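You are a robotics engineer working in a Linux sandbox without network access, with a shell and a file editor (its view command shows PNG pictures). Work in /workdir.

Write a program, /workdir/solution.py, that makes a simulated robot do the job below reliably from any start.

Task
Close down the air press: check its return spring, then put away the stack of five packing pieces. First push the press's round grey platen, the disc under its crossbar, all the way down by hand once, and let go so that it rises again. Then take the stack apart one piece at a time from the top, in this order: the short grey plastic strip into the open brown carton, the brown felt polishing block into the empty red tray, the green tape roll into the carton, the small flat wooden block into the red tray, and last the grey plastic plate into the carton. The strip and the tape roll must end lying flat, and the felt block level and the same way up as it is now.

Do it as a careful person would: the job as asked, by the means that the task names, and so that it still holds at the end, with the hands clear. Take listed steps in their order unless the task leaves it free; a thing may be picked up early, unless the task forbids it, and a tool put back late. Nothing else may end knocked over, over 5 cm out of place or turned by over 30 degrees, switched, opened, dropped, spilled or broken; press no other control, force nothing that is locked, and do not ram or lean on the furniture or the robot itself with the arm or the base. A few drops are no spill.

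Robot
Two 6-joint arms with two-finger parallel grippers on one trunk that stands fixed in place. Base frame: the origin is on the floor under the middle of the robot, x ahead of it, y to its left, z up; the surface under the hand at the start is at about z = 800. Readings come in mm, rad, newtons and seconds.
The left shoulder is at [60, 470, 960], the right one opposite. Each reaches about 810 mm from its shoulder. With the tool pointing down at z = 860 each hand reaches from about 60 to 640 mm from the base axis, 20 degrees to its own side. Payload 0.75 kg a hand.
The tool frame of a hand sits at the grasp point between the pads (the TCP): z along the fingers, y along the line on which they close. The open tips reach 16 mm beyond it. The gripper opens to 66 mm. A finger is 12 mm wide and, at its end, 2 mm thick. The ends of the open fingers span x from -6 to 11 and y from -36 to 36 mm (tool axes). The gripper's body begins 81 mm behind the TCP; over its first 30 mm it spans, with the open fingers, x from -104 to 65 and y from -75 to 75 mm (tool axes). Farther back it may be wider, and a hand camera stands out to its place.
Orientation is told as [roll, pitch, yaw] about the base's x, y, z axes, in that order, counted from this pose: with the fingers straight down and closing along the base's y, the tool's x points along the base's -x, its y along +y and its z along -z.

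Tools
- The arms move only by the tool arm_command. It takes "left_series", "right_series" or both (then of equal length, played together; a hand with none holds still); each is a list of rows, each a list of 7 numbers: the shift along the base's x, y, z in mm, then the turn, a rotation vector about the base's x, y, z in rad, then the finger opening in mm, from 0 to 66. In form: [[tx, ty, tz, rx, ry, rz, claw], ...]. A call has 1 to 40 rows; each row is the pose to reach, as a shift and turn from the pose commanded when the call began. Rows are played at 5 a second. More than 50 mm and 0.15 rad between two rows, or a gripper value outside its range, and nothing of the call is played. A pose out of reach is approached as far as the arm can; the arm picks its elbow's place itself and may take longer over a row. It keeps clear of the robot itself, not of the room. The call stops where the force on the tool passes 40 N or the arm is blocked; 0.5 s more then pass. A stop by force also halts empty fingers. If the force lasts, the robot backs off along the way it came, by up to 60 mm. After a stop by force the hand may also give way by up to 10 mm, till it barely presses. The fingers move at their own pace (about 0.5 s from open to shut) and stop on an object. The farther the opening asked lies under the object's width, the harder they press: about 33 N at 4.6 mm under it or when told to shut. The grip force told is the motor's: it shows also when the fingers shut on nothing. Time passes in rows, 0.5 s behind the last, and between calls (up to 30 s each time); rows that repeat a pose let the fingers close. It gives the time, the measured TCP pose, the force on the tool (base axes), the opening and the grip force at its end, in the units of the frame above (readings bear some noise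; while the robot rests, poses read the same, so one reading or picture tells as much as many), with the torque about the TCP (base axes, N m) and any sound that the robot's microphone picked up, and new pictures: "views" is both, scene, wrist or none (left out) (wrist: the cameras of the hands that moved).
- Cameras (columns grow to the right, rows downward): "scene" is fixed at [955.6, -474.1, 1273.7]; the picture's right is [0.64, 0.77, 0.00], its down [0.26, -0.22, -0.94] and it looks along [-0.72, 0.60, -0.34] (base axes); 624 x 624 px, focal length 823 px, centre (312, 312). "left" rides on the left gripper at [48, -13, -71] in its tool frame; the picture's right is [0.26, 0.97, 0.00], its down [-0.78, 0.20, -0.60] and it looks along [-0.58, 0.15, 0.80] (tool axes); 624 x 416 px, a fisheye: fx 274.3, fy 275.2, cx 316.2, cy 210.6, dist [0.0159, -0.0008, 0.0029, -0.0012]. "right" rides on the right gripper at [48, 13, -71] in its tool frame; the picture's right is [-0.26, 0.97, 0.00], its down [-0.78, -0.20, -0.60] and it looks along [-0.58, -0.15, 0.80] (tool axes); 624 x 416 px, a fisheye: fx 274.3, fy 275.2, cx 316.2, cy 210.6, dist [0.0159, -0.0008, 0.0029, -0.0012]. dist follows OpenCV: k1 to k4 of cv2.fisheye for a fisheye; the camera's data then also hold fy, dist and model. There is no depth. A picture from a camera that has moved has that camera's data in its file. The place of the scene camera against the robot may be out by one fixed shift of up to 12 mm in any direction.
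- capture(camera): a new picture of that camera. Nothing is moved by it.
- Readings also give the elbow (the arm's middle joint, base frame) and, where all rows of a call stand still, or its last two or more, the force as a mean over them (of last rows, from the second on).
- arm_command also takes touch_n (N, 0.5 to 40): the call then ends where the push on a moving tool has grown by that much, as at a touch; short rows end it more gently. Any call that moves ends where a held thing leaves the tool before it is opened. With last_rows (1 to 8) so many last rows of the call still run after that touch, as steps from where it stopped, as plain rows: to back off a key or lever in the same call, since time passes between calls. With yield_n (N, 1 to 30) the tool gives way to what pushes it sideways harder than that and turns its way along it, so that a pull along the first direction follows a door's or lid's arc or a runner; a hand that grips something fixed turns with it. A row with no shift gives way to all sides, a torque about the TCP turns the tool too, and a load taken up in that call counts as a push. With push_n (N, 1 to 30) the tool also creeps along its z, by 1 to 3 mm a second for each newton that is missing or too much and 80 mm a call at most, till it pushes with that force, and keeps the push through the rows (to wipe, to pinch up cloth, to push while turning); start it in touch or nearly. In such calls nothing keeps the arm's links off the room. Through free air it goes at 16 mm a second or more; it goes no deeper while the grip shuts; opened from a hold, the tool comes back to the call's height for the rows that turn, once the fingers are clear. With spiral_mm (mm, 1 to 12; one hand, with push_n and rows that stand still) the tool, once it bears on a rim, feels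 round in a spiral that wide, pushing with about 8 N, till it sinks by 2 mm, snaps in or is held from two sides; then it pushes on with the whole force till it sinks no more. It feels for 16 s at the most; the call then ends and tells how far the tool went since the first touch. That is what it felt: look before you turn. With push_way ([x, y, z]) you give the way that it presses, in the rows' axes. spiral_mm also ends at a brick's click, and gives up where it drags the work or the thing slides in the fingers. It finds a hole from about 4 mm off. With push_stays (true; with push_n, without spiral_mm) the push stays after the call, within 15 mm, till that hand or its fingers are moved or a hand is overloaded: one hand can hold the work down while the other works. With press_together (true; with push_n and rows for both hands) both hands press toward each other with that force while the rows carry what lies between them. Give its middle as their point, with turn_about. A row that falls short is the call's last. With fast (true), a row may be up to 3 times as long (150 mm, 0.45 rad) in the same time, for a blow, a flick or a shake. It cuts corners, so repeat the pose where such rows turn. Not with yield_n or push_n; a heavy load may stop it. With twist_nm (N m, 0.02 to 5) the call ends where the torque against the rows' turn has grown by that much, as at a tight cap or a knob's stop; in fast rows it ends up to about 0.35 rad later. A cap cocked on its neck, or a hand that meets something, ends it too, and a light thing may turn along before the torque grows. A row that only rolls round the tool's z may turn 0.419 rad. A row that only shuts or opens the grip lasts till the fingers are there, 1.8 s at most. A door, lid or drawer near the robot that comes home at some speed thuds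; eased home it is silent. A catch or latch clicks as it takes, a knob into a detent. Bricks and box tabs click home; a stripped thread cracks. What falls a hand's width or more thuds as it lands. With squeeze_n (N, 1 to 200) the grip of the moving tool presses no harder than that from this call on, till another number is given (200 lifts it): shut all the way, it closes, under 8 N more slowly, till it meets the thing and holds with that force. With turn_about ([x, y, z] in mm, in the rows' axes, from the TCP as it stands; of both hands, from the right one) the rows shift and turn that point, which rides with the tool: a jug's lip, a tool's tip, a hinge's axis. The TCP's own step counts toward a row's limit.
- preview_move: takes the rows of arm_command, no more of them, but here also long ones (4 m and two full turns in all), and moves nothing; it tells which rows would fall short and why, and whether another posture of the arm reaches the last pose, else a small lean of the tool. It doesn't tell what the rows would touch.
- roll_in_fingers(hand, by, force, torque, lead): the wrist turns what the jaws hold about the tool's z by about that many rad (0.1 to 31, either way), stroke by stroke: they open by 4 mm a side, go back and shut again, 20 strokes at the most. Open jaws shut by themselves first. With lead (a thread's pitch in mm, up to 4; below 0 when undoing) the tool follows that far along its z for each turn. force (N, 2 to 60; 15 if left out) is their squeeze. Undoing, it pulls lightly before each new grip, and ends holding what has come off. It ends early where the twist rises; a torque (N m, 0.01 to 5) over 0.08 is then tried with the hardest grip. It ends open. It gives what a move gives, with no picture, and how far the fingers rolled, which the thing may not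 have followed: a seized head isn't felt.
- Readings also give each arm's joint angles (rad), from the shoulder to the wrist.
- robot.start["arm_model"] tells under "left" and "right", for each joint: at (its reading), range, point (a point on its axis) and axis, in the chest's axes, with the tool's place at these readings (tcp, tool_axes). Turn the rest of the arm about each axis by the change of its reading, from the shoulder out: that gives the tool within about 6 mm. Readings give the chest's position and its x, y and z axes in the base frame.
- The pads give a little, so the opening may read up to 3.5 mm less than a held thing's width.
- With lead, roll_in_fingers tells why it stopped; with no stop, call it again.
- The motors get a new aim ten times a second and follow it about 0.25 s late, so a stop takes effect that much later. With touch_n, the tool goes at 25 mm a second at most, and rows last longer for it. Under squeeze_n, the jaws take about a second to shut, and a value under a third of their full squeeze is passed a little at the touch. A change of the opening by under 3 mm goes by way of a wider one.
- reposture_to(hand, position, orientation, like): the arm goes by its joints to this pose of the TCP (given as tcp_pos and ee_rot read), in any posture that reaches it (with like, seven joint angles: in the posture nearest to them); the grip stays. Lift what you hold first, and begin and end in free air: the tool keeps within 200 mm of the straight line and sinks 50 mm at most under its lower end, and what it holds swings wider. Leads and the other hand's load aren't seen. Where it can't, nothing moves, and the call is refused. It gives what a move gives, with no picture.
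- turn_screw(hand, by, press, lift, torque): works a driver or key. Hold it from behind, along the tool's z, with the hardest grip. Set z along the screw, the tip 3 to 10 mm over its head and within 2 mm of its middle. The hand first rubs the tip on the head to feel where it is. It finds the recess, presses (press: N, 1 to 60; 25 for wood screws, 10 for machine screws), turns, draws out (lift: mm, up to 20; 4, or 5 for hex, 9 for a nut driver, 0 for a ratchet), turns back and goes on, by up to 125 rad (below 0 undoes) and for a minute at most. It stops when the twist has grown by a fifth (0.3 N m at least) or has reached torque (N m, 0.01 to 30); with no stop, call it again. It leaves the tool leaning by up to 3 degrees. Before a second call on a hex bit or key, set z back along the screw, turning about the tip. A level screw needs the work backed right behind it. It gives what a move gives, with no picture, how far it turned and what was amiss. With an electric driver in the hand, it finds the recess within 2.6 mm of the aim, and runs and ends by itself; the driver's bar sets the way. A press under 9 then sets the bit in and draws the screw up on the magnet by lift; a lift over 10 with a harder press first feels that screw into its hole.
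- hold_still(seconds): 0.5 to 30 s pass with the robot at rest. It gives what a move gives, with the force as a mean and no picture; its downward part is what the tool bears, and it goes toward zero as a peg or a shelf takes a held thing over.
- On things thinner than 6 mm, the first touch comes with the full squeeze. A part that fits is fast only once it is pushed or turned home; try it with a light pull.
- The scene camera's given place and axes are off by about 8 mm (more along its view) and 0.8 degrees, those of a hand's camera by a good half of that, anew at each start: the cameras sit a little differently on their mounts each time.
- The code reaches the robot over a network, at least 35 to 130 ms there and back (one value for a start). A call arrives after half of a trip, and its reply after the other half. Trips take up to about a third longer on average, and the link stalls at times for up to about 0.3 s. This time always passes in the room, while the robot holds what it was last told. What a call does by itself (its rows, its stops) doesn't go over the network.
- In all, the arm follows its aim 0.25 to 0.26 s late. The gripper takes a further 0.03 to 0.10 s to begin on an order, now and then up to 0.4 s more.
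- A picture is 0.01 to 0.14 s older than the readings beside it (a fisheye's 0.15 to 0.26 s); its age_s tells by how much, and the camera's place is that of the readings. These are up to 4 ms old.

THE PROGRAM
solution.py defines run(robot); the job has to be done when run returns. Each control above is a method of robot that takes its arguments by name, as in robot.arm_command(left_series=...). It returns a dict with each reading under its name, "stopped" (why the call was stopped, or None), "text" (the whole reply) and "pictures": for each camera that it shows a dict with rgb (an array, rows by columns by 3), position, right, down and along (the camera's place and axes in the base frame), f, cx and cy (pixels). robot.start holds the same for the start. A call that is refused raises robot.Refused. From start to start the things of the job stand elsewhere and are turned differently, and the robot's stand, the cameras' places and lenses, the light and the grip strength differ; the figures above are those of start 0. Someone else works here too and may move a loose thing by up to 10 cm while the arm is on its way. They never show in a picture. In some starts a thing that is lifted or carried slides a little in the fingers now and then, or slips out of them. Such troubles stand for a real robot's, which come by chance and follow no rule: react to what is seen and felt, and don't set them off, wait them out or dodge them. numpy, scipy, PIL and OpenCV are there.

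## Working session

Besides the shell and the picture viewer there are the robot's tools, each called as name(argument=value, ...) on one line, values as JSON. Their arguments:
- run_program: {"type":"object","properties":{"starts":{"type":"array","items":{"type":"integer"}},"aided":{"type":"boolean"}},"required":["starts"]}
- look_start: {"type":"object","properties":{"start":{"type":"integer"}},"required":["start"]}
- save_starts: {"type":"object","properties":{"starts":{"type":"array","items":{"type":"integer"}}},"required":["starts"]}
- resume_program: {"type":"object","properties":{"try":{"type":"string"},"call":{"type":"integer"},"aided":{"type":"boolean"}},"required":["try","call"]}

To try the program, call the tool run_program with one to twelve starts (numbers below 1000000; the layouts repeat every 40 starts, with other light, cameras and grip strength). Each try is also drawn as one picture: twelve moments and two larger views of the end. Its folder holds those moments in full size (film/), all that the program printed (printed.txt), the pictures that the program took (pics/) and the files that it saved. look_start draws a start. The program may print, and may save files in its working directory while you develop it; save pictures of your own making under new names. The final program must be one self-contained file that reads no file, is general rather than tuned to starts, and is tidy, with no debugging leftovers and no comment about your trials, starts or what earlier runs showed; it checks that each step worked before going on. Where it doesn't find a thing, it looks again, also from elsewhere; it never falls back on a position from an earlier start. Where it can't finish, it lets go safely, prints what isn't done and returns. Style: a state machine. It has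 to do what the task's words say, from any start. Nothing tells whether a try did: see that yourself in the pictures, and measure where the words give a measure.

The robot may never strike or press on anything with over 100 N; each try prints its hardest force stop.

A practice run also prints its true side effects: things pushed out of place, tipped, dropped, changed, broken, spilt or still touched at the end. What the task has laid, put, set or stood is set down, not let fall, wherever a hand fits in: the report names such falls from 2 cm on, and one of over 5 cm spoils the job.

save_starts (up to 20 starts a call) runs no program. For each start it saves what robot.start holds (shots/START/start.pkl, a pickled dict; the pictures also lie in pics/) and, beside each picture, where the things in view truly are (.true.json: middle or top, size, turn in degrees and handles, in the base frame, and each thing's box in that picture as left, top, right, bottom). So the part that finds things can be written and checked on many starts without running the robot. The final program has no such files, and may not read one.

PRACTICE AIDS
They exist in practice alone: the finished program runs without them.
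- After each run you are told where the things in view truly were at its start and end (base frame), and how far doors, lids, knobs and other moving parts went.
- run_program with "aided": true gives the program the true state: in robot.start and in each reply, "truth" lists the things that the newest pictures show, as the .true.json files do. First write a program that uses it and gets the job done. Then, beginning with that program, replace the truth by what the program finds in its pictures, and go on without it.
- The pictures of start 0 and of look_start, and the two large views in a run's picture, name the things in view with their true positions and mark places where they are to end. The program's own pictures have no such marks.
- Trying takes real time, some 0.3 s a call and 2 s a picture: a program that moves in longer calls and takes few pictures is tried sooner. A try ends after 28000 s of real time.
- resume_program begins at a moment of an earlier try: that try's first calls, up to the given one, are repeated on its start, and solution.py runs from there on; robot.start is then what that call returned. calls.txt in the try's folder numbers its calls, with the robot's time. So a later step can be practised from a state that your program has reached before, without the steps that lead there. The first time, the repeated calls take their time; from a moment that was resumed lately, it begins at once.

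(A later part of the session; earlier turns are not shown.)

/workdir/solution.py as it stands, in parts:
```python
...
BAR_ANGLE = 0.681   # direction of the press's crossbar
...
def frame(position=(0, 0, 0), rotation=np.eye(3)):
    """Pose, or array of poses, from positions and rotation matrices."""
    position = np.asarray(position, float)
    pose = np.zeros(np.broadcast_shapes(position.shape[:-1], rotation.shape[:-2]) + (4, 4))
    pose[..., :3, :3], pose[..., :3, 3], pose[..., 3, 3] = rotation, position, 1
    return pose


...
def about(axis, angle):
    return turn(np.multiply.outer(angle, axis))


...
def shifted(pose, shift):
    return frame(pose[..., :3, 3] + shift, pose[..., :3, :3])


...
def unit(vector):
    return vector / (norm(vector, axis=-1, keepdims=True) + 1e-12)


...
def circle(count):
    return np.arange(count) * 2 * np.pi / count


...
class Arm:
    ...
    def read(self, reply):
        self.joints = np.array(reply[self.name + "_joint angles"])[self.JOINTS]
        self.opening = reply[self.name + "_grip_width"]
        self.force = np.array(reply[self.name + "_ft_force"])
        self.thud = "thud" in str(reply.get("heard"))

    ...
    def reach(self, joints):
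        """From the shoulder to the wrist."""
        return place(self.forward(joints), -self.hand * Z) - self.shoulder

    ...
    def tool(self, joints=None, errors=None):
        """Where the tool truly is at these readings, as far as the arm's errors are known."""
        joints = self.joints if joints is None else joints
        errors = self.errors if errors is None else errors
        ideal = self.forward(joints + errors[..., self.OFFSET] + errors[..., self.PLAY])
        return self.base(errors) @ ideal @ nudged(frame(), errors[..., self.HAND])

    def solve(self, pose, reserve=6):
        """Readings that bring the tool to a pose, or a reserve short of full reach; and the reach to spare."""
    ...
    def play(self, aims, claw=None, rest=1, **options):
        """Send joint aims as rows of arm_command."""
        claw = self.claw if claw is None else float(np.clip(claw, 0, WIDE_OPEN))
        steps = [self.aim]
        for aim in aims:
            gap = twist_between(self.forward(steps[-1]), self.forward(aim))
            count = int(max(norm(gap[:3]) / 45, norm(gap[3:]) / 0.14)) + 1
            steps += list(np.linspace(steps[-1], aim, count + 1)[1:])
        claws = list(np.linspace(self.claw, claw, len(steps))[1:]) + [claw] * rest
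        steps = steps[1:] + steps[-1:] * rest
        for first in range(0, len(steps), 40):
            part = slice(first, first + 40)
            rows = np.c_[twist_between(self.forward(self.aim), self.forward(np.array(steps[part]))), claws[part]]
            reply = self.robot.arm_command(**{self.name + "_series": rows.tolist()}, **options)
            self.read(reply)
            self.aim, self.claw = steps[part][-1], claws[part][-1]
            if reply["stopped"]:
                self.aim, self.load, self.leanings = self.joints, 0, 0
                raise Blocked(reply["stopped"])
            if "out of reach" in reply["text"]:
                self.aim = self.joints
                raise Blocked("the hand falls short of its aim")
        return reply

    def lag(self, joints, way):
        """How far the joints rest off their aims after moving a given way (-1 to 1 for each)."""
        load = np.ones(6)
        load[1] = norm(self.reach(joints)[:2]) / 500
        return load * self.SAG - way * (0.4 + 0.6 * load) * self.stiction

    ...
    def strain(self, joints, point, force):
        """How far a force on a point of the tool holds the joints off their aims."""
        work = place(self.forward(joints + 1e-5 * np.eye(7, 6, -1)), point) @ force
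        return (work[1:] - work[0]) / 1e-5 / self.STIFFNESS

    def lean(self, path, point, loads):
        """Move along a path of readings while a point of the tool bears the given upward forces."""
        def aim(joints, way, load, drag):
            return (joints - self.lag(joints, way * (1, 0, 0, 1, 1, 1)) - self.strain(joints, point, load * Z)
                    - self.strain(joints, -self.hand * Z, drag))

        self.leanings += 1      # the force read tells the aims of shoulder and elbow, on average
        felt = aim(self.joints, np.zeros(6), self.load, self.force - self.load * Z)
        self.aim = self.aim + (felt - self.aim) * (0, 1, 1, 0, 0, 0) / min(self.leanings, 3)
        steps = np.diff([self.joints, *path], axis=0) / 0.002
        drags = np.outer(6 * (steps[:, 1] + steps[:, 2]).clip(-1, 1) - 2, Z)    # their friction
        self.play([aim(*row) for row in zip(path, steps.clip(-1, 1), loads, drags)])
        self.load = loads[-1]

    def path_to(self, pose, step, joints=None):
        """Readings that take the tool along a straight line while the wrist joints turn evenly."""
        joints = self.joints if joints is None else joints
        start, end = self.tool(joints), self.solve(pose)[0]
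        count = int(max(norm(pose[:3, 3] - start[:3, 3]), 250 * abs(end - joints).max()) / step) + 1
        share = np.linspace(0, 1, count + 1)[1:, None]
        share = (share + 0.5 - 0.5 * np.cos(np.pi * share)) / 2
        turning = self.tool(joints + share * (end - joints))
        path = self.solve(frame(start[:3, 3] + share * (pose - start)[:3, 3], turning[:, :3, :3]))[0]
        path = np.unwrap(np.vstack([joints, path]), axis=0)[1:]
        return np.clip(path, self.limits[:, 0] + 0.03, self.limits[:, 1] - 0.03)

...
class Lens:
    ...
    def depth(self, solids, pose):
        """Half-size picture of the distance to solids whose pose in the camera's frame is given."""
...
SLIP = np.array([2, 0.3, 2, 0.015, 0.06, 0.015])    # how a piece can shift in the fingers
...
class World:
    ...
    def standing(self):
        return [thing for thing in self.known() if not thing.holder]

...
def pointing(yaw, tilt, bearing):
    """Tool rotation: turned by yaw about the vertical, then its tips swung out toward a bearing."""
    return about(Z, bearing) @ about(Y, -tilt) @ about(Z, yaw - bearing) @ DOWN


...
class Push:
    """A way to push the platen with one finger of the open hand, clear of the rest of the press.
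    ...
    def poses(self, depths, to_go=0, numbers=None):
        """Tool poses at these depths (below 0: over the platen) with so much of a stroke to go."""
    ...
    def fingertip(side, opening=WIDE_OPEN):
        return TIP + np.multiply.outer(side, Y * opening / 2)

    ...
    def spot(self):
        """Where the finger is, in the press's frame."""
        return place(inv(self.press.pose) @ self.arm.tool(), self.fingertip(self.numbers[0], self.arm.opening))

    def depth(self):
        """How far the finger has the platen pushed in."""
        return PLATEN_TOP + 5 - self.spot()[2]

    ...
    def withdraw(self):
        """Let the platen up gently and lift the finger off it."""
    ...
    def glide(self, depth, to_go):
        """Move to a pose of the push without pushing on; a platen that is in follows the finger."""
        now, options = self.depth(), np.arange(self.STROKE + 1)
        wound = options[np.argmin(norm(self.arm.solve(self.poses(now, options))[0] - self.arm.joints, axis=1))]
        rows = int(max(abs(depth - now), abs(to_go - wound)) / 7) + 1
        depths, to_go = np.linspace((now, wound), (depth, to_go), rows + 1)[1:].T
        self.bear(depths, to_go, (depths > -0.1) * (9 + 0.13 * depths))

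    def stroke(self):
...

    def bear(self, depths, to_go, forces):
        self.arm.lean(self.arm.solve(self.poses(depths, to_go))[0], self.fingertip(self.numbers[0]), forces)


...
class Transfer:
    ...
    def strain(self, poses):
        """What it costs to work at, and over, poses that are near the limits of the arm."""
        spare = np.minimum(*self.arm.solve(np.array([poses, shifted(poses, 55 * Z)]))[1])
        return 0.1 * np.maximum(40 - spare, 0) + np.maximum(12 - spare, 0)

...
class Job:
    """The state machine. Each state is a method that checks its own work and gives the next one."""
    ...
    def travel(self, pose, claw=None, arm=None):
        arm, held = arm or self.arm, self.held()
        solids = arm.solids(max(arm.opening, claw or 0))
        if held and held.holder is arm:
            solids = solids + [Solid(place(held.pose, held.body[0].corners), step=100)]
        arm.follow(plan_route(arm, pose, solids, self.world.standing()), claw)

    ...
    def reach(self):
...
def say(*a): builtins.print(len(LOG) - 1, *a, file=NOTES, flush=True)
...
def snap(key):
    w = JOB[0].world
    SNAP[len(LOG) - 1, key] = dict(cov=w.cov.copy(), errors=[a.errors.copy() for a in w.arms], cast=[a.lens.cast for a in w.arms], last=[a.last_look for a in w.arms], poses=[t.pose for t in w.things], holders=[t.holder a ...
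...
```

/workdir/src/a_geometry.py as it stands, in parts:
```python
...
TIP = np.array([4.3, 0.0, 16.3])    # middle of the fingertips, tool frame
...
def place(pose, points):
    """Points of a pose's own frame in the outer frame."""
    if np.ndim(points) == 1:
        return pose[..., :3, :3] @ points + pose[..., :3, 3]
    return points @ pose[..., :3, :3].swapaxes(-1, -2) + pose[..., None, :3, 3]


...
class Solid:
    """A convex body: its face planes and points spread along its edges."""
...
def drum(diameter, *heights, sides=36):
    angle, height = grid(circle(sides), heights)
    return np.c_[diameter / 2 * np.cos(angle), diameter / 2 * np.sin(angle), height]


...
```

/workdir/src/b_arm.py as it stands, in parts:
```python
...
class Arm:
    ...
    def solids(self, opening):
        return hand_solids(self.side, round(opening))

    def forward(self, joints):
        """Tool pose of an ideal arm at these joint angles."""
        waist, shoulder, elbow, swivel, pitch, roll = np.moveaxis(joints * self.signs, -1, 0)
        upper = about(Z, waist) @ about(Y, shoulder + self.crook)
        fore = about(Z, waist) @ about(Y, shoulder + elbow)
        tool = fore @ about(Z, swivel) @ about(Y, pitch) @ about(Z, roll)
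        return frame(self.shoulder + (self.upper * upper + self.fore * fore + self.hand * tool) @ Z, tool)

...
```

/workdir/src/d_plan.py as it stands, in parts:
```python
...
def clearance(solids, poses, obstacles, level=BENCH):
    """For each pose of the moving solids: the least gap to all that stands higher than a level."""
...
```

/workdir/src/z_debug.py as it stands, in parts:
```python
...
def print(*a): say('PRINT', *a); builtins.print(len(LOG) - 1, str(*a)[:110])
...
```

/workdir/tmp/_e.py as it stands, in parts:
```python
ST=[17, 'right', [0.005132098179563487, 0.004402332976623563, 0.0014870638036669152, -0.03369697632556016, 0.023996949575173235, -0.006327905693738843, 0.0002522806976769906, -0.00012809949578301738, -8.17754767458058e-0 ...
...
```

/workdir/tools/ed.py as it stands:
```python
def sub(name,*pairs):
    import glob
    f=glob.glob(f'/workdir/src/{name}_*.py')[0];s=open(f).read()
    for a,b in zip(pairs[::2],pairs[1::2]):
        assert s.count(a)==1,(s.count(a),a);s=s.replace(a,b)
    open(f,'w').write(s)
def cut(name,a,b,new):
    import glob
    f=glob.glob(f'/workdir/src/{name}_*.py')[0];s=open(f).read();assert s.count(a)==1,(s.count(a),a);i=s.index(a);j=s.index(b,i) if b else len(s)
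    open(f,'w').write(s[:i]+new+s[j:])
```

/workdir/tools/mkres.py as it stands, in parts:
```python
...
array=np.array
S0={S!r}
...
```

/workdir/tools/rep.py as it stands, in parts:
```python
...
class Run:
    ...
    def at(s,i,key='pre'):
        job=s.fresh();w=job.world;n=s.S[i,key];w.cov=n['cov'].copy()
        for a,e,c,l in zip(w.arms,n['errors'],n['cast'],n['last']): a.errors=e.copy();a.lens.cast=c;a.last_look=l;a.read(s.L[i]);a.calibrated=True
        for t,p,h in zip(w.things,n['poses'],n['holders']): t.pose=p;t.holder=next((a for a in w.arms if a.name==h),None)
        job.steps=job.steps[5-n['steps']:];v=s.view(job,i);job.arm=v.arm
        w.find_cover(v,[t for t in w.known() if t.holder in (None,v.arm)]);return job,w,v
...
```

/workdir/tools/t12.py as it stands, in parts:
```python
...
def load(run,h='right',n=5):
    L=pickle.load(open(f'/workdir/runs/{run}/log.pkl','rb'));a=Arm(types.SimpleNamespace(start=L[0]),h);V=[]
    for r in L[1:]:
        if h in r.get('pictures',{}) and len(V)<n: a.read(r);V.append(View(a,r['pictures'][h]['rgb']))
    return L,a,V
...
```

```bash
cd /workdir && cat tools/mkres.py; grep ' R ' runs/034_start3/notes.txt | sort -k3,3 -s | cut -c1-130 | head -50
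```

```text
import sys,pickle,glob,numpy as np
run,f=sys.argv[1:3]
S=pickle.load(open(f'/workdir/runs/{run}/log.pkl','rb'))[0]
S={k:v for k,v in S.items() if k not in('text','truth')}
S['pictures']={c:{k:(np.asarray(v).tolist()) for k,v in p.items() if k!='rgb'} for c,p in S['pictures'].items()}
src=''.join(open(f).read() for f in sorted(glob.glob('/workdir/src/[a-e]_*.py')))
src+=f'''
array=np.array
S0={S!r}
for p in S0['pictures'].values(): p['rgb']=np.zeros((416,624,3),'u1')
def mkarm(robot,h='right'):
    now=robot.start;robot.start=S0;a=Arm(robot,h);robot.start=now;a.read(now);return a
def info(a):
    P=a.forward(a.joints);u=unit(place(P,-a.hand*Z)-a.shoulder);t=unit(np.cross(Z,u))
    return 'q',(a.joints*1e3).round().astype(int),P[:3,3],'Fr,t,p',np.array([u,t,np.cross(u,t)])@a.force,'|%.0f|'%norm(a.force)
'''+open(f).read()+open('/workdir/src/z_debug.py').read()
open('/workdir/solution.py','w').write(src)
10 R A d35.6 | TRIP6/6 d54.1 s77 b371 F-9,6
24 R A d38.8 | d69.7 s75 b390 F-12,27
37 R A d38.0 | d67.2 s79 b378 F-12,28 | TRIP1/1 d61.4 s70 b380 F-10,8
49 R A d38.2 | d70.2 s70 b401 F-7,28
61 R A d43.8 | d69.1 s66 b403 F11,25
79 R A X | X | X | X | d66.6 s66 b392 F0,38 | TRIP1/1 d68.6 s63 b389 F18,1
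98 R A X | X | X | X | TRIP8/8 d55.1 s68 b413 F3,1
114 R A d42.0 | d68.0 s82 b356 F-10,28 | TRIP1/1 d68.5 s72 b371 F-12,0
131 R A X | d41.2 | d68.2 s70 b383 F14,29 | TRIP1/1 d65.2 s61 b387 F-26,3
13 R B d36.1 | d63.1 s75 b378 F-14,28 | TRIP1/1 d60.3 s66 b375 F-8,8T
27 R B d36.0 | d60.4 s73 b378 F-10,32 | TRIP2/2 d55.4 s66 b368 F18,3
40 R B d36.7 | d66.1 s75 b387 F-6,26 | TRIP1/1 d61.3 s68 b385 F-2,6
51 R B d36.6 | TRIP6/6 d53.7 s73 b363 F-8,4
63 R B d43.7 | d69.2 s82 b378 F9,20
85 R B X | X | X | X | d67.2 s75 b378 F10,37 | TRIP1/1 d64.7 s70 b380 F-25,2
103 R B X | X | X | X | TRIP5/8 d41.8 s86 b445 F19,2
119 R B X | X | X | X | TRIP5/8 d42.4 s77 b457 F-0,0
135 R B X | X | d41.7 | d69.7 s84 b364 F3,29
16 R C d41.2 | d63.6 s61 b401 F-6,26 | d68.9 s58 b387 F13,31
29 R C d39.7 | d69.8 s77 b389 F17,26
43 R C d39.6 | d64.3 s70 b392 F25,28 | TRIP1/1 d57.1 s59 b397 F1,5
54 R C d40.2 | d65.9 s72 b390 F12,28 | TRIP1/1 d63.7 s63 b369 F-5,6
65 R C d46.4 | TRIP3/5 d45.4 s91 b420 F-30,3
89 R C X | d40.4 | d67.9 s65 b394 F15,36 | TRIP1/1 d66.7 s65 b376 F-25,2
106 R C d39.6 | d65.7 s56 b408 F11,32 | TRIP1/1 d70.2 s58 b389 F17,-0
122 R C d40.9 | d66.6 s75 b373 F11,34 | TRIP1/1 d63.7 s68 b376 F-10,3
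137 R C d45.7 | TRIP5/5 d67.3 s84 b363 F-14,3
19 R D X | d39.4 | d70.9 s72 b392 F-7,29
32 R D X | d38.8 | TRIP6/6 d58.3 s61 b383 F-5,6
45 R D d40.4 | d70.5 s72 b394 F-12,30
56 R D d40.7 | TRIP6/6 d59.0 s63 b404 F16,5
69 R D X | X | d41.5 | TRIP6/6 d56.6 s68 b417 F24,-0
91 R D d41.1 | TRIP6/6 d64.2 s63 b394 F-24,2
108 R D d39.8 | TRIP6/6 d65.6 s61 b394 F-20,2
124 R D d41.8 | TRIP6/6 d67.0 s58 b403 F-22,3
140 R D X | d44.4 | d74.2 s75 b378 F-3,32
22 R E X | d39.4 | TRIP6/6 d58.0 s58 b373 F-7,6
34 R E d39.3 | TRIP6/6 d58.0 s49 b390 F13,5
47 R E d38.7 | TRIP6/6 d52.6 s54 b375 F25,4
59 R E d37.7 | d66.0 s65 b375 F-5,31 | TRIP1/1 d79.4 s73 b352 F-25,8
73 R E X | X | d42.2 | TRIP6/6 d70.2 s61 b380 F-16,2
93 R E d40.7 | TRIP6/6 d69.5 s75 b359 F3,1
111 R E X | d41.2 | d72.0 s75 b350 F-10,36
127 R E X | d41.4 | d74.3 s72 b363 F6,33
144 R E X | X | d44.4 | d76.1 s73 b371 F-1,29
```

```bash
cd /workdir && cat > tmp/e.py <<'E'
from ed import *
cut('b','    def lean(self','    def path_to','''    def lean(self, path, point, loads, sinks):
        """Move along a path of readings while a point of the tool bears the given upward forces."""
        def aim(joints, way, load, drag):
            return (joints - self.lag(joints, way * (1, 0, 0, 1, 1, 1)) - self.strain(joints, point, load * Z)
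                    - self.strain(joints, -self.hand * Z, drag))

        self.leanings += 1      # the force read tells the aim: well along the arm, and on average in height
        felt = aim(self.joints, np.zeros(6), self.load, self.force - self.load * Z)
        stray, along = self.reach(felt) - self.reach(self.aim), unit(self.reach(self.aim))
        stray = along * (along @ stray) + Z * stray[2] / min(self.leanings, 5)
        self.aim = self.solve(shifted(self.tool(self.aim), stray), reserve=0)[0]
        ways = (np.diff([self.joints, *path], axis=0) / 0.002).clip(-1, 1)
        drag = (4 if sinks else -8) * Z     # the friction of shoulder and elbow, as a force on the wrist
        self.play([aim(*row, drag) for row in zip(path, ways, loads)])
        self.load = loads[-1]

''')
sub('b','self.aim, self.load, self.leanings = self.joints, 0, 0','self.aim, self.load, self.leanings = self.joints, 0, 5')
sub('d','''        self.bear(depths, to_go, (depths > -0.1) * (9 + 0.13 * depths))
''','''        self.bear(depths, to_go, (depths > -0.1) * (9 + 0.13 * depths), sinks=depth + to_go[-1] > now + wound - 10)
''','''    def bear(self, depths, to_go, forces):
        self.arm.lean(self.arm.solve(self.poses(depths, to_go))[0], self.fingertip(self.numbers[0]), forces)
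''','''    def bear(self, depths, to_go, forces, sinks=False):
        self.arm.lean(self.arm.solve(self.poses(depths, to_go))[0], self.fingertip(self.numbers[0]), forces, sinks)
''')
E
PYTHONPATH=tools python tmp/e.py
cat > tools/mkres3.py <<'E'
# mkres3.py RUN CALL exp.py : state from the last snapshot at or before CALL
import sys,pickle,subprocess,numpy as np
run,call,f=sys.argv[1:4]
S=pickle.load(open(f'/workdir/runs/{run}/snap.pkl','rb'));n=S[max(k for k in S if k[0]<=int(call) and k[1]=='post')]
L=lambda x:[L(y) for y in x] if isinstance(x,list) else x.tolist() if hasattr(x,'tolist') else x
open('/workdir/tmp/_e.py','w').write(f'''ST={ {k:L(v) for k,v in n.items()}!r}
def mkjob(robot):
    now=robot.start;robot.start=S0;job=Job(robot);robot.start=now;w=job.world;w.cov=np.array(ST['cov'])
    for a,e,c,l in zip(w.arms,ST['errors'],ST['cast'],ST['last']):
        a.errors=np.array(e);a.lens.cast=np.float32(c);a.last_look=np.array(l);a.read(now);a.calibrated=True;a.aim=a.joints-a.lag(a.joints,0);a.claw=min(a.opening,66)
    for t,p,h in zip(w.things,ST['poses'],ST['holders']): t.pose=None if p is None else np.array(p);t.holder=next((a for a in w.arms if a.name==h),None)
    job.steps=job.steps[5-ST['steps']:];return job
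'''+open(f).read())
subprocess.run(['python','/workdir/tools/mkres.py',run,'/workdir/tmp/_e.py'])
E
cat > tmp/exp14.py <<'E'
def run(robot):
    job=mkjob(robot);a=job.arms[0];p=Push(a,job.press);say(p.merit,p.numbers*[1,1,1,57,57,57,100])
    def do(f,*x,**k):
        try: f(*x,**k);return True
        except Blocked: return False
    def short(ok):
        u=unit(a.reach(a.joints));t=unit(np.cross(Z,u));o=p.spot()@about(Z,BAR_ANGLE)
        return ('' if ok else 'TRIP%s/%d '%((LOG[-1]['stopped'] or '')[15:17].strip(),len(LOG[-1]['args']['right_series'])))+'d%.1f@%.0f F%.0f,%.0f'%(p.depth(),o[1],u@a.force,np.cross(u,t)@a.force)+'T'*a.thud
    def begin():
        for i in range(4):
            if do(a.move,p.poses([-9],40)[0],8,within=2.5): break
        say('R 0',short(do(p.stroke)))
    begin()
    for rep in range(6):
      for name,d0,E,l0 in (('A',39,77,23),('B',50,76,23),('C',50,73,25)):
        out=[]
        if p.depth()>77 or norm(p.spot()[:2])>36: say('R SLIP');p.withdraw();begin()
        for i in range(4):
            ok=do(p.glide,d0,E-d0);out.append(short(ok) if ok else 'X')
            if ok: break
        d=np.linspace(d0,E,int((E-d0)/6)+2)[1:];ok=do(p.bear,d,E-d,l0+.09*d);out.append(short(ok))
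        for k in (1,2):
            if ok: ok=do(p.bear,[E+2.5*k],[-2.5*k],[l0+7.]);out.append(short(ok))
        say('R',name,' | '.join(out))
    p.withdraw()
E
python tools/mkres3.py 035_start19 28 tmp/exp14.py; python -m py_compile solution.py
```

```text
(no output)
```

resume_program(try="035_start19", call=28)

```text
start 19: the program ran to its end; ended at 178 s after 30 calls; force stops 10, the hardest at 44 N; side effects: press ram is still touched; picture: runs/036_start19/film.png
truly, at the start (base frame, mm): press platen middle [751.0, -193.0, 946.0], slid to -0.0 (shut 0.0, open 70.0); short grey plastic strip middle [460.0, -180.0, 882.0], turned -90.0 degrees; coaster carton middle [496.0, -3.0, 822.0], turned -35.0 degrees; felt polishing block middle [460.0, -180.0, 858.0], turned -90.0 degrees; red parts tray middle [377.0, -316.0, 816.0], turned -168.0 degrees; insulating tape middle [460.0, -180.0, 832.0], turned -90.0 degrees; wooden packing piece middle [460.0, -180.0, 819.0], turned -90.0 degrees; grey plastic plate middle [460.0, -180.0, 807.0], turned -90.0 degrees
truly, at the end (base frame, mm): press platen middle [751.0, -193.0, 946.0], slid to -0.0 (shut 0.0, open 70.0); short grey plastic strip middle [460.0, -180.0, 882.0], turned -90.0 degrees; coaster carton middle [496.0, -3.0, 822.0], turned -35.0 degrees; felt polishing block middle [460.0, -180.0, 858.0], turned -90.0 degrees; red parts tray middle [377.0, -316.0, 816.0], turned -168.0 degrees; insulating tape middle [460.0, -180.0, 832.0], turned -90.0 degrees; wooden packing piece middle [460.0, -180.0, 819.0], turned -90.0 degrees; grey plastic plate middle [460.0, -180.0, 807.0], turned -90.0 degrees; grooved pine coaster middle [769.0, -315.0, 864.0],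 turned -90.0 degrees; clamp pad middle [627.0, -284.0, 830.0], slid to -0.0 (shut 0.0, open 30.0); pine blank middle [672.0, 97.0, 834.0], turned -88.0 degrees; pine blank middle [671.0, 97.0, 822.0], turned -88.0 degrees; pine blank middle [672.0, 97.0, 810.0], turned -90.0 degrees; blue glue dauber middle [790.0, 95.0, 826.0], turned -80.0 degrees; transfer pusher middle [781.0, -419.0, 873.0], slid to -0.0 (shut 0.0, open 122.0); black suction head middle [753.0, -445.0, 885.0], turned -90.0 degrees
truly, parts that move: press platen slides from 0 (shut) to 70 (open) mm: -0 at the start, -0 to 67.6 on the way, -0 at the end; fittings drawer slides from 0 (shut) to 340 (open) mm: 0 at the start, 0 to 0 on the way, 0 at the end; clamp pad slides from 0 (shut) to 30 (open) mm: -0 at the start, -0 to -0 on the way, -0 at the end; tools drawer slides from 0 (shut) to 340 (open) mm: 0 at the start, 0 to 0 on the way, 0 at the end; transfer pusher slides from 0 (shut) to 122 (open) mm: -0 at the start, -0 to -0 on the way, -0 at the end
Traceback (most recent call last):
  File "solution.py", line 1603, in run
    try: real_run(Spy(robot))
         ~~~~~~~~^^^^^^^^^^^^
  File "solution.py", line 1540, in run
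    if p.depth()>77 or norm(p.spot()[:2])>36: say('R SLIP');p.withdraw();begin()
                                                            ~~~~~~~~~~^^
  File "solution.py", line 1079, in withdraw
    raise Blocked("the finger does not come off the platen")
<run_path>.Blocked: the finger does not come off the platen
```

```bash
cd /workdir; d=$(ls -d runs/* | tail -1); head -1 $d/notes.txt; grep ' R ' $d/notes.txt | cut -c1-150; python tools/mkres3.py 035_start12 28 tmp/exp14.py
```

```text
0 2.256357652507737 [ -1.    6.8  22.3 -31.5  20.2  21.7  40.4]
8 R 0 d40.6@24 F-12,24
10 R A d41.3@24 F-2,22 | TRIP8/8 d57.8@29 F-12,6
13 R B d51.0@29 F6,22 | d66.2@32 F6,32T | TRIP2/2 d59.1@31 F-13,6
16 R C d54.0@32 F1,21 | d66.6@33 F0,31 | TRIP2/2 d60.8@32 F21,4
19 R A d48.5@33 F15,15 | d67.3@34 F1,33 | TRIP2/2 d61.4@34 F18,5
22 R B X | d52.4@25 F7,26 | TRIP6/6 d71.9@44 F-14,2
22 R SLIP
```

```bash
cd /workdir && cat > tools/t24.py <<'E'
exec(open('/workdir/tools/rep.py').read().split("if __name__")[0])
run,h,side,i0,i1=sys.argv[1],sys.argv[2],*map(int,sys.argv[3:6])
R=Run(run);job,w,v=R.at(max(i for i in R.pics if i<=max(i0,28)),'post');a=v.arm
L=pickle.load(open(f'runs/{sys.argv[6]}/log.pkl','rb')) if len(sys.argv)>6 else R.L
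for i in range(i0,i1+1):
    r=L[i];a.read(r);T=a.tool();p=place(inv(job.press.pose)@T,TIP+side*Y*a.opening/2)@about(Z,BAR_ANGLE)
    P=a.forward(a.joints);wr=place(P,-a.hand*Z);tip=place(P,TIP+5*X+side*Y*a.opening/2)
    tw=1e3*np.array(r[h+'_ft_torque'])+np.cross(P[:3,3]-wr,a.force);tz=(tw+np.cross(wr-a.shoulder,a.force))[2]
    A=np.array([np.r_[np.cross(tip-wr,e),np.cross(tip-a.shoulder,e)[2]*.3] for e in np.eye(3)]).T
    f=np.linalg.lstsq(A,np.r_[tw,tz*.3],rcond=None)[0]
    g=sorted((round(float(clearance([hh],T[None],[types.SimpleNamespace(pose=job.press.pose,body=[b])],862).min()),1),k,j) for k,hh in enumerate(a.solids(66)) for j,b in enumerate(job.press.body))[:3]
    print(i,'d%.1f'%(153-p[2]),p[:2],'tipF',f.round(),'axial %.0f'%(tw@unit(tip-wr)),'X'*bool(r['stopped']),g,place(inv(T)@job.press.pose,np.array([-111,16,130.])).round())
E
python tools/t24.py 035_start2 right -1 28 45;python tools/t24.py 035_start19 right -1 7 22 036_start19; python tools/t24.py 035_start9 right -1 30 34;python tools/t24.py 035_start8 right -1 29 33
```

```text
28 d-8.6 [ 5.9 25.3] tipF [-20. -16.   2.] axial -254  [(12.7, 0, 4), (13.8, 0, 0), (14.2, 6, 5)] [ 67. -17. -66.]
29 d-1.0 [ 6.6 26.6] tipF [ 9. 10. 15.] axial 280  [(13.9, 6, 5), (15.2, 0, 4), (15.6, 0, 0)] [ 61. -19. -68.]
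30 d35.1 [ 3.6 26.1] tipF [10.  9. 30.] axial -254  [(9.7, 6, 5), (10.9, 6, 6), (11.5, 0, 0)] [ 53. -12. -67.]
31 d35.3 [ 4.9 26.5] tipF [-4. -0. 21.] axial 185  [(9.1, 2, 5), (11.1, 4, 5), (13.6, 5, 5)] [ 34. -31. -78.]
32 d57.6 [ 4.3 28.8] tipF [-1. -0.  5.] axial -56 X [(11.0, 6, 5), (11.4, 2, 5), (12.0, 4, 5)] [ 35. -20. -81.]
33 d45.5 [ 5.  28.8] tipF [ 4.  4. 16.] axial 39  [(1.8, 2, 5), (3.7, 4, 5), (8.6, 2, 6)] [ 26. -35. -81.]
34 d59.6 [ 4.7 30.8] tipF [15. 10.  3.] axial 346 X [(10.0, 2, 5), (11.1, 4, 5), (12.2, 6, 5)] [ 34. -21. -81.]
35 d47.5 [ 6.3 32. ] tipF [ 8.  9. 17.] axial 34  [(1.0, 2, 5), (2.9, 4, 5), (7.8, 2, 6)] [ 26. -38. -81.]
36 d67.5 [ 3.9 33.8] tipF [-16.  -4.  42.] axial -491  [(8.1, 4, 5), (8.5, 2, 5), (11.5, 5, 5)] [ 31. -23. -83.]
37 d66.5 [ 4.5 34.4] tipF [ 5.  6. 10.] axial 183 X [(9.0, 2, 5), (9.1, 4, 5), (12.5, 5, 5)] [ 32. -23. -83.]
38 d47.4 [ 6.4 32.9] tipF [ 7.  8. 12.] axial 129  [(0.9, 2, 5), (2.8, 4, 5), (7.8, 2, 6)] [ 25. -39. -81.]
39 d67.5 [ 5.1 33.4] tipF [-4.  5. 40.] axial -296  [(7.9, 4, 5), (8.7, 2, 5), (11.2, 5, 5)] [ 31. -23. -85.]
40 d60.7 [ 6.3 33.5] tipF [ 0.  3. 10.] axial 103 X [(11.3, 2, 5), (12.8, 4, 5), (13.8, 6, 5)] [ 36. -21. -81.]
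41 d45.9 [ 5.8 32.9] tipF [ 2.  5. 13.] axial 5  [(1.8, 2, 5), (3.7, 4, 5), (8.6, 2, 6)] [ 26. -38. -79.]
42 d67.3 [ 4.7 33.8] tipF [-10.  -3.  30.] axial -786  [(7.8, 4, 5), (9.1, 2, 5), (11.2, 5, 5)] [ 31. -22. -84.]
43 d60.1 [ 6.1 33.4] tipF [2. 3. 8.] axial 168 X [(11.4, 2, 5), (13.1, 4, 5), (13.3, 6, 5)] [ 36. -21. -81.]
44 d48.2 [ 6.2 32.7] tipF [ 4.  5. 13.] axial 20  [(0.8, 2, 5), (2.7, 4, 5), (7.6, 2, 6)] [ 25. -38. -81.]
45 d66.9 [ 4.6 34.2] tipF [-1.  7. 42.] axial -206  [(7.9, 4, 5), (8.5, 2, 5), (11.2, 5, 5)] [ 31. -23. -84.]
7 d-0.1 [ 6.  23.4] tipF [ 2.  4. 16.] axial -57  [(12.2, 0, 0), (12.3, 0, 4), (16.0, 6, 5)] [ 59. -21. -71.]
8 d40.6 [ 3.  24.2] tipF [-5. -4. 22.] axial -730  [(7.3, 6, 5), (8.8, 6, 6), (11.1, 0, 0)] [ 47. -11. -71.]
9 d41.3 [ 4.3 24.2] tipF [-3.  1. 21.] axial 287  [(4.8, 2, 5), (6.7, 4, 5), (11.6, 2, 6)] [ 29. -35. -81.]
10 d57.8 [ 3.8 28.7] tipF [-10.  -5.   6.] axial -175 X [(10.3, 6, 5), (10.8, 2, 5), (11.1, 4, 5)] [ 34. -21. -81.]
11 d51.0 [ 5.8 29.4] tipF [-0.  4. 22.] axial 344  [(3.9, 2, 5), (6.1, 4, 5), (10.7, 2, 6)] [ 29. -35. -82.]
12 d66.2 [ 4.5 31.7] tipF [-10.  -0.  40.] axial -260  [(6.8, 4, 5), (9.1, 2, 5), (9.9, 5, 5)] [ 30. -22. -85.]
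13 d59.1 [ 5.4 31.2] tipF [-11.  -5.   5.] axial -230 X [(12.0, 2, 5), (12.8, 0, 0), (12.8, 6, 5)] [ 37. -19. -80.]
14 d54.0 [ 6.1 32. ] tipF [ 0.  3. 20.] axial 211  [(3.0, 2, 5), (5.3, 4, 5), (9.9, 2, 6)] [ 28. -36. -82.]
15 d66.6 [ 5.4 32.6] tipF [-7.  0. 32.] axial -510  [(7.9, 4, 5), (9.0, 2, 5), (11.1, 5, 5)] [ 31. -22. -85.]
16 d60.8 [ 6.2 32.3] tipF [11.  6.  9.] axial 486 X [(12.4, 0, 0), (12.6, 2, 5), (12.9, 6, 5)] [ 36. -19. -81.]
17 d48.5 [ 6.9 33.2] tipF [10. 10. 15.] axial 188  [(1.1, 2, 5), (3.1, 4, 5), (6.7, 2, 6)] [ 26. -42. -81.]
18 d67.3 [ 5.7 34.2] tipF [-12.  -2.  40.] axial -242  [(6.9, 4, 5), (7.2, 2, 5), (9.9, 5, 5)] [ 30. -24. -85.]
19 d61.4 [ 6.6 34. ] tipF [ 5.  5. 11.] axial 449 X [(11.5, 2, 5), (12.8, 4, 5), (14.2, 6, 5)] [ 36. -22. -81.]
20 d47.4 [ 9.6 36. ] tipF [-8. -4.  4.] axial -369 X [(15.8, 2, 5), (16.3, 0, 6), (16.8, 6, 5)] [ 41. -26. -77.]
21 d52.4 [ 2.6 24.9] tipF [ 2.  2. 14.] axial -92  [(3.6, 2, 5), (4.4, 4, 5), (8.8, 5, 5)] [ 27. -31. -83.]
22 d71.9 [ 2.7 43.6] tipF [-8. -5. -1.] axial -164 X [(2.8, 2, 5), (3.4, 4, 5), (7.5, 2, 6)] [ 26. -33. -82.]
30 d1.0 [ 5.1 20.5] tipF [ 4.  9. 17.] axial 404  [(9.7, 0, 0), (11.4, 6, 5), (11.7, 6, 6)] [ 61. -14. -69.]
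31 d36.6 [ 4.7 18.5] tipF [-0. -4. 23.] axial -467  [(7.7, 0, 0), (9.2, 7, 10), (9.7, 6, 5)] [ 57. -13. -71.]
32 d36.6 [ 5.5 20.1] tipF [ 0.  3. 20.] axial 339  [(10.8, 6, 5), (12.6, 2, 5), (14.3, 5, 5)] [ 37. -29. -82.]
33 d71.6 [ 4.5 19.5] tipF [-1. -2. 31.] axial -448  [(8.8, 0, 0), (10.1, 6, 5), (10.3, 5, 5)] [ 34. -20. -92.]
34 d71.3 [ 4.8 19.9] tipF [ 3. -1. 29.] axial -403  [(9.0, 0, 0), (10.3, 6, 5), (10.7, 5, 5)] [ 35. -21. -92.]
29 d-0.0 [ 4.7 25.5] tipF [-10.  -8.  12.] axial -58  [(11.2, 6, 5), (12.2, 6, 6), (13.2, 0, 4)] [ 60. -15. -67.]
30 d38.3 [ 3.4 25.5] tipF [-1. -5. 22.] axial -571  [(10.2, 6, 5), (10.7, 0, 0), (12.6, 6, 6)] [ 52. -14. -68.]
31 d37.1 [ 3.5 27. ] tipF [-1.  3. 20.] axial 156  [(7.8, 2, 5), (8.9, 4, 5), (12.5, 6, 5)] [ 32. -28. -78.]
32 d69.6 [ 2.6 26.9] tipF [-1. -0. 30.] axial -464  [(7.5, 4, 5), (9.2, 0, 0), (10.5, 6, 5)] [ 30. -18. -86.]
33 d69.7 [ 2.5 27.1] tipF [ 3.  3. 31.] axial -372  [(7.4, 4, 5), (9.2, 0, 0), (10.6, 6, 5)] [ 30. -18. -86.]
```

```bash
cd /workdir && cat > tmp/exp15.py <<'E'
def run(robot):
    job=mkjob(robot);a=job.arms[1];T=[]
    r=robot.capture(camera='scene');cv2.imwrite('scene.png',r['pictures']['scene']['rgb'][...,::-1])
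    T.append(robot.capture(camera='right')['pictures']['right']['rgb'])
    tgt=place(job.press.pose,np.array([-70,25,115.]))
    for eye in ((-130,200,150),(-110,160,110),(-170,150,90)):
        eye=place(job.press.pose,np.array(eye,float));best=None
        for yaw in circle(36):
            for tilt in (.3,.6,.9,1.2,1.5):
                for b in (-1.6,-1.3,-1,-.7,-.4,0):
                    R=pointing(yaw,tilt,b);P=frame(eye-R@a.mount[:3,3],R);s=min(a.solve(P)[1],12)/12+min(float(clearance(a.solids(66),P[None],job.world.standing())[0]),25)/25+3*(R@unit(a.mount[:3,2]-.3*a.mount[:3,1]))@unit(tgt-eye)
                    if best is None or s>best[0]: best=s,P
        say(best[0])
        try: job.travel(best[1],arm=a)
        except Blocked: pass
        T.append(robot.capture(camera='left')['pictures']['left']['rgb'])
    cv2.imwrite('o.png',np.vstack([np.hstack(T[:2]),np.hstack(T[2:])])[...,::-1])
E
python tools/mkres3.py 035_start2 28 tmp/exp15.py; python -m py_compile solution.py
```

```text
(no output)
```

resume_program(try="035_start2", call=36)

```text
start 2: the program ran to its end; ended at 163 s after 13 calls; force stops 6, the hardest at 60 N; side effects: press ram is still touched; picture: runs/037_start2/film.png
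truly, at the start (base frame, mm): press platen middle [701.0, -143.0, 946.0], slid to -0.0 (shut 0.0, open 70.0); short grey plastic strip middle [410.0, -130.0, 882.0], turned -90.0 degrees; coaster carton middle [448.0, 25.0, 822.0], turned -31.0 degrees; felt polishing block middle [410.0, -130.0, 858.0], turned -90.0 degrees; red parts tray middle [387.0, -280.0, 816.0], turned 0.0 degrees; insulating tape middle [410.0, -130.0, 832.0], turned -90.0 degrees; wooden packing piece middle [410.0, -130.0, 819.0], turned -90.0 degrees; grey plastic plate middle [410.0, -130.0, 807.0], turned -90.0 degrees; clamp pad middle [577.0, -234.0, 830.0], slid to -0.0 (shut 0.0, open 30.0); pine blank middle [622.0, 147.0, 834.0], turned -88.0 degrees
truly, at the end (base frame, mm): press platen middle [701.0, -143.0, 905.0], slid to 40.6 (shut 0.0, open 70.0); coaster carton middle [448.0, 25.0, 822.0], turned -31.0 degrees; felt polishing block middle [410.0, -130.0, 858.0], turned -90.0 degrees; red parts tray middle [387.0, -280.0, 816.0], turned 0.0 degrees; insulating tape middle [410.0, -130.0, 832.0], turned -90.0 degrees; wooden packing piece middle [410.0, -130.0, 819.0], turned -90.0 degrees; grey plastic plate middle [410.0, -130.0, 807.0], turned -90.0 degrees; grooved pine coaster middle [719.0, -265.0, 864.0], turned -90.0 degrees; clamp pad middle [577.0, -234.0, 830.0], slid to -0.0 (shut 0.0, open 30.0); pine blank middle [622.0, 147.0, 834.0], turned -88.0 degrees; blue glue dauber middle [740.0, 145.0, 826.0], turned -80.0 degrees; transfer pusher middle [731.0, -369.0, 873.0], slid to -0.0 (shut 0.0, open 122.0); black suction head middle [703.0, -395.0, 885.0], turned -90.0 degrees; blue parts box middle [620.0, 205.0, 822.0], turned -90.0 degrees; cork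 glue pot middle [743.0, 240.0, 815.0], turned -90.0 degrees; cork scrap middle [677.0, -489.0, 879.0], turned -90.0 degrees
truly, parts that move: press platen slides from 0 (shut) to 70 (open) mm: -0 at the start, -0 to 68.9 on the way, 40.6 at the end; clamp pad slides from 0 (shut) to 30 (open) mm: -0 at the start, -0 to -0 on the way, -0 at the end; fittings drawer slides from 0 (shut) to 340 (open) mm: 0 at the start, 0 to 0 on the way, 0 at the end; transfer pusher slides from 0 (shut) to 122 (open) mm: -0 at the start, -0 to -0 on the way, -0 at the end
```

View /workdir/runs/037_start2/o.png

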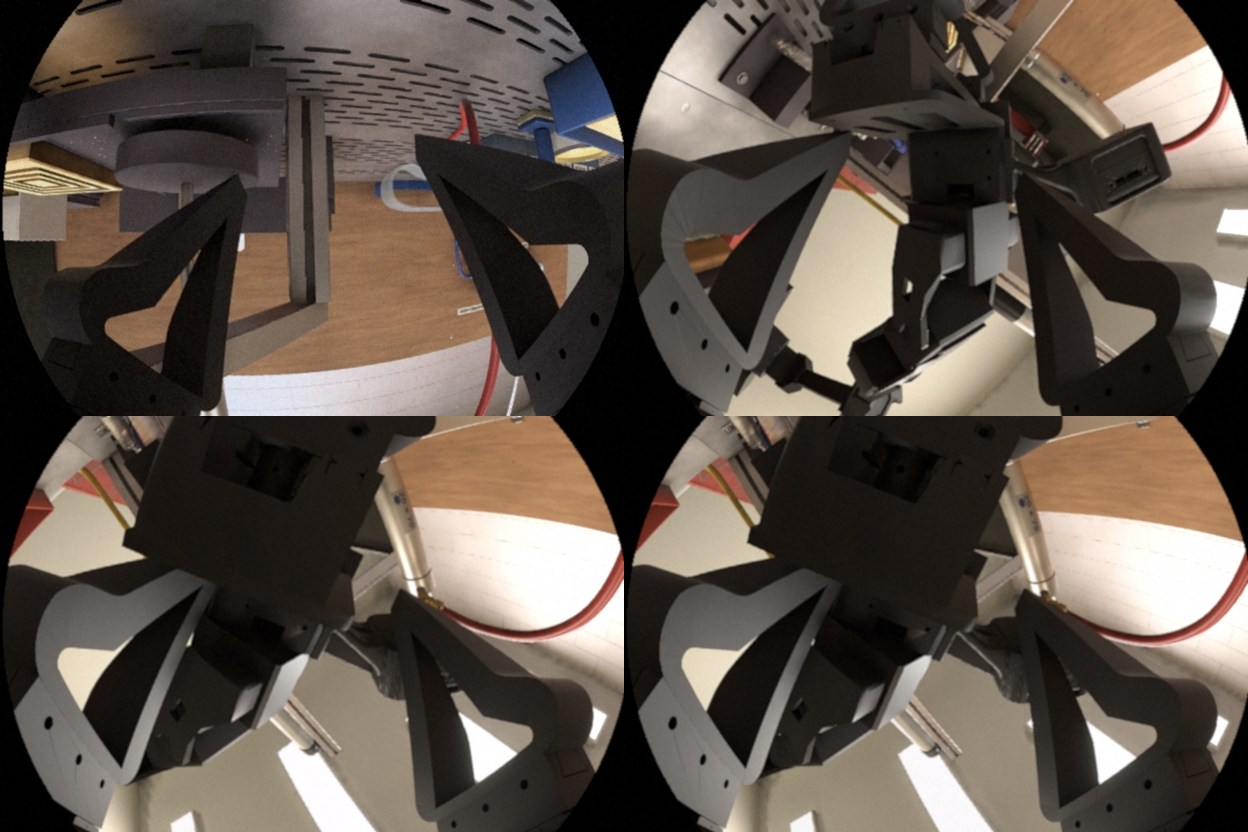

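```bash
cd /workdir && cat > tmp/c.py <<'E'
exec(open('/workdir/tools/rep.py').read().split("if __name__")[0])
R=Run('035_start2');job,w,v=R.at(27,'post');a=v.arm;a.read(R.L[36]);c=R.L[0]['pictures']['scene']
def px(P):
    q=(P-c['position'])@np.c_[c['right'],c['down'],c['along']];return q[...,:2]/q[...,2:]*c['f']+[c['cx'],c['cy']]
im=cv2.imread('runs/037_start2/scene.png');o=px(place(job.press.pose,np.array([-70,20,130.]))).astype(int)-130;k=4
im=cv2.resize((255*(im[o[1]:o[1]+260,o[0]:o[0]+260]/255.)**.6).astype('u1'),None,fx=k,fy=k,interpolation=cv2.INTER_CUBIC)
cv2.imwrite('tmp/a.png',im)
E
python tmp/c.py
```

```text
(no output)
```

View /workdir/tmp/a.png

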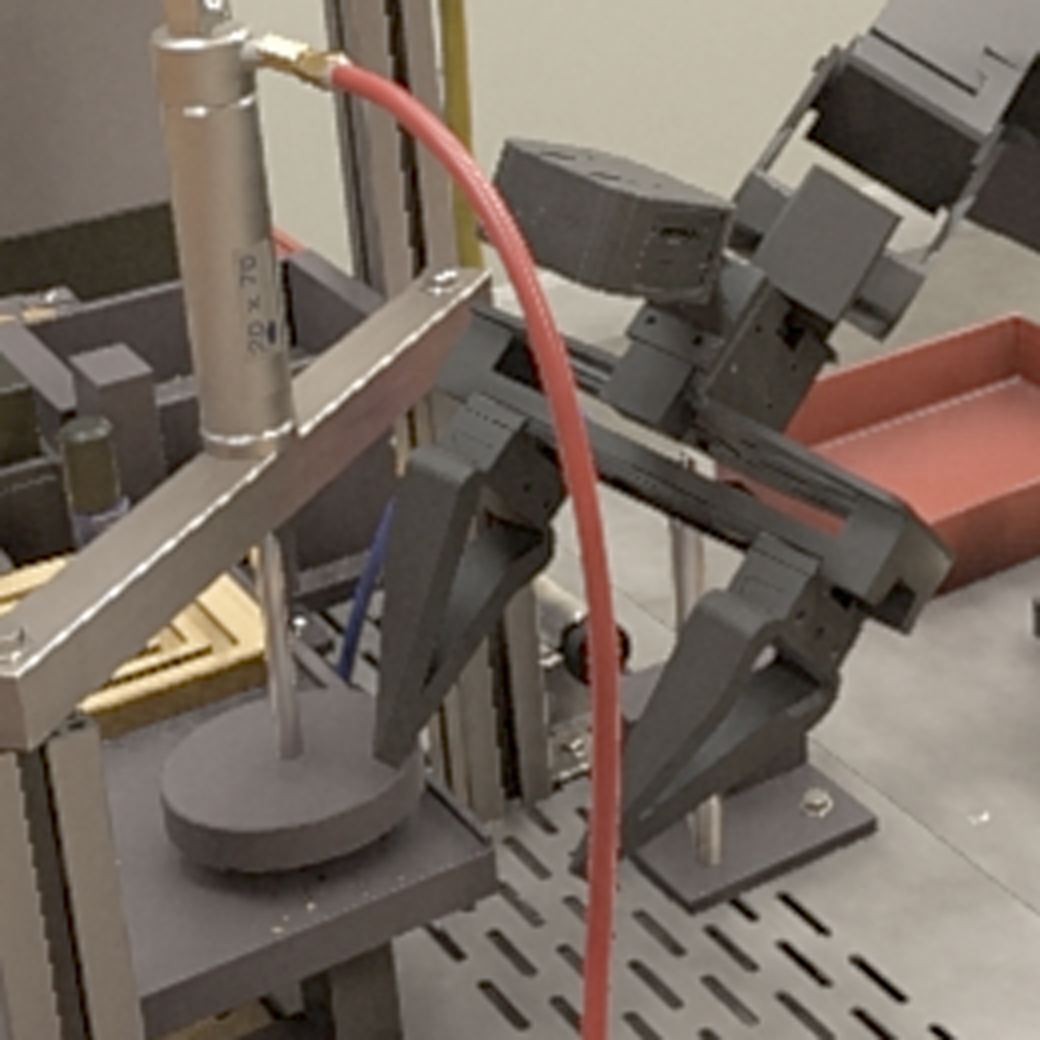

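```bash
cd /workdir && cat >> tmp/c.py <<'E'
top=(px(place(job.press.pose,np.array([0,0,78+1.])))-o+.5)*k;sh=np.array([291,754])-top;print(sh)
def draw(so,P,col):
    for u in (px(place(P,Solid(so.corners,step=2).points))-o+.5)*k+sh: cv2.circle(im,(int(u[0]),int(u[1])),1,col,-1)
for so in job.press.body[:7]+[Solid(drum(65,79,65))]: draw(so,job.press.pose,(0,255,255))
for so in a.solids(66): draw(so,a.tool(),(255,255,0))
cv2.imwrite('tmp/a.png',im)
T=a.tool()
print(sorted((round(float(clearance([hh],T[None],[types.SimpleNamespace(pose=job.press.pose,body=[b])],850).min()),1),k,j) for k,hh in enumerate(a.solids(66)) for j,b in enumerate(job.press.body))[:14])
E
python tmp/c.py
```

```text
[31.9  5.4]
[(8.1, 4, 5), (8.5, 2, 5), (11.5, 5, 5), (12.0, 2, 6), (14.3, 4, 6), (14.5, 0, 0), (14.7, 0, 5), (15.2, 6, 5), (16.8, 2, 0), (16.8, 4, 0), (17.0, 0, 6), (17.0, 2, 7), (17.0, 5, 6), (18.5, 4, 1)]
```

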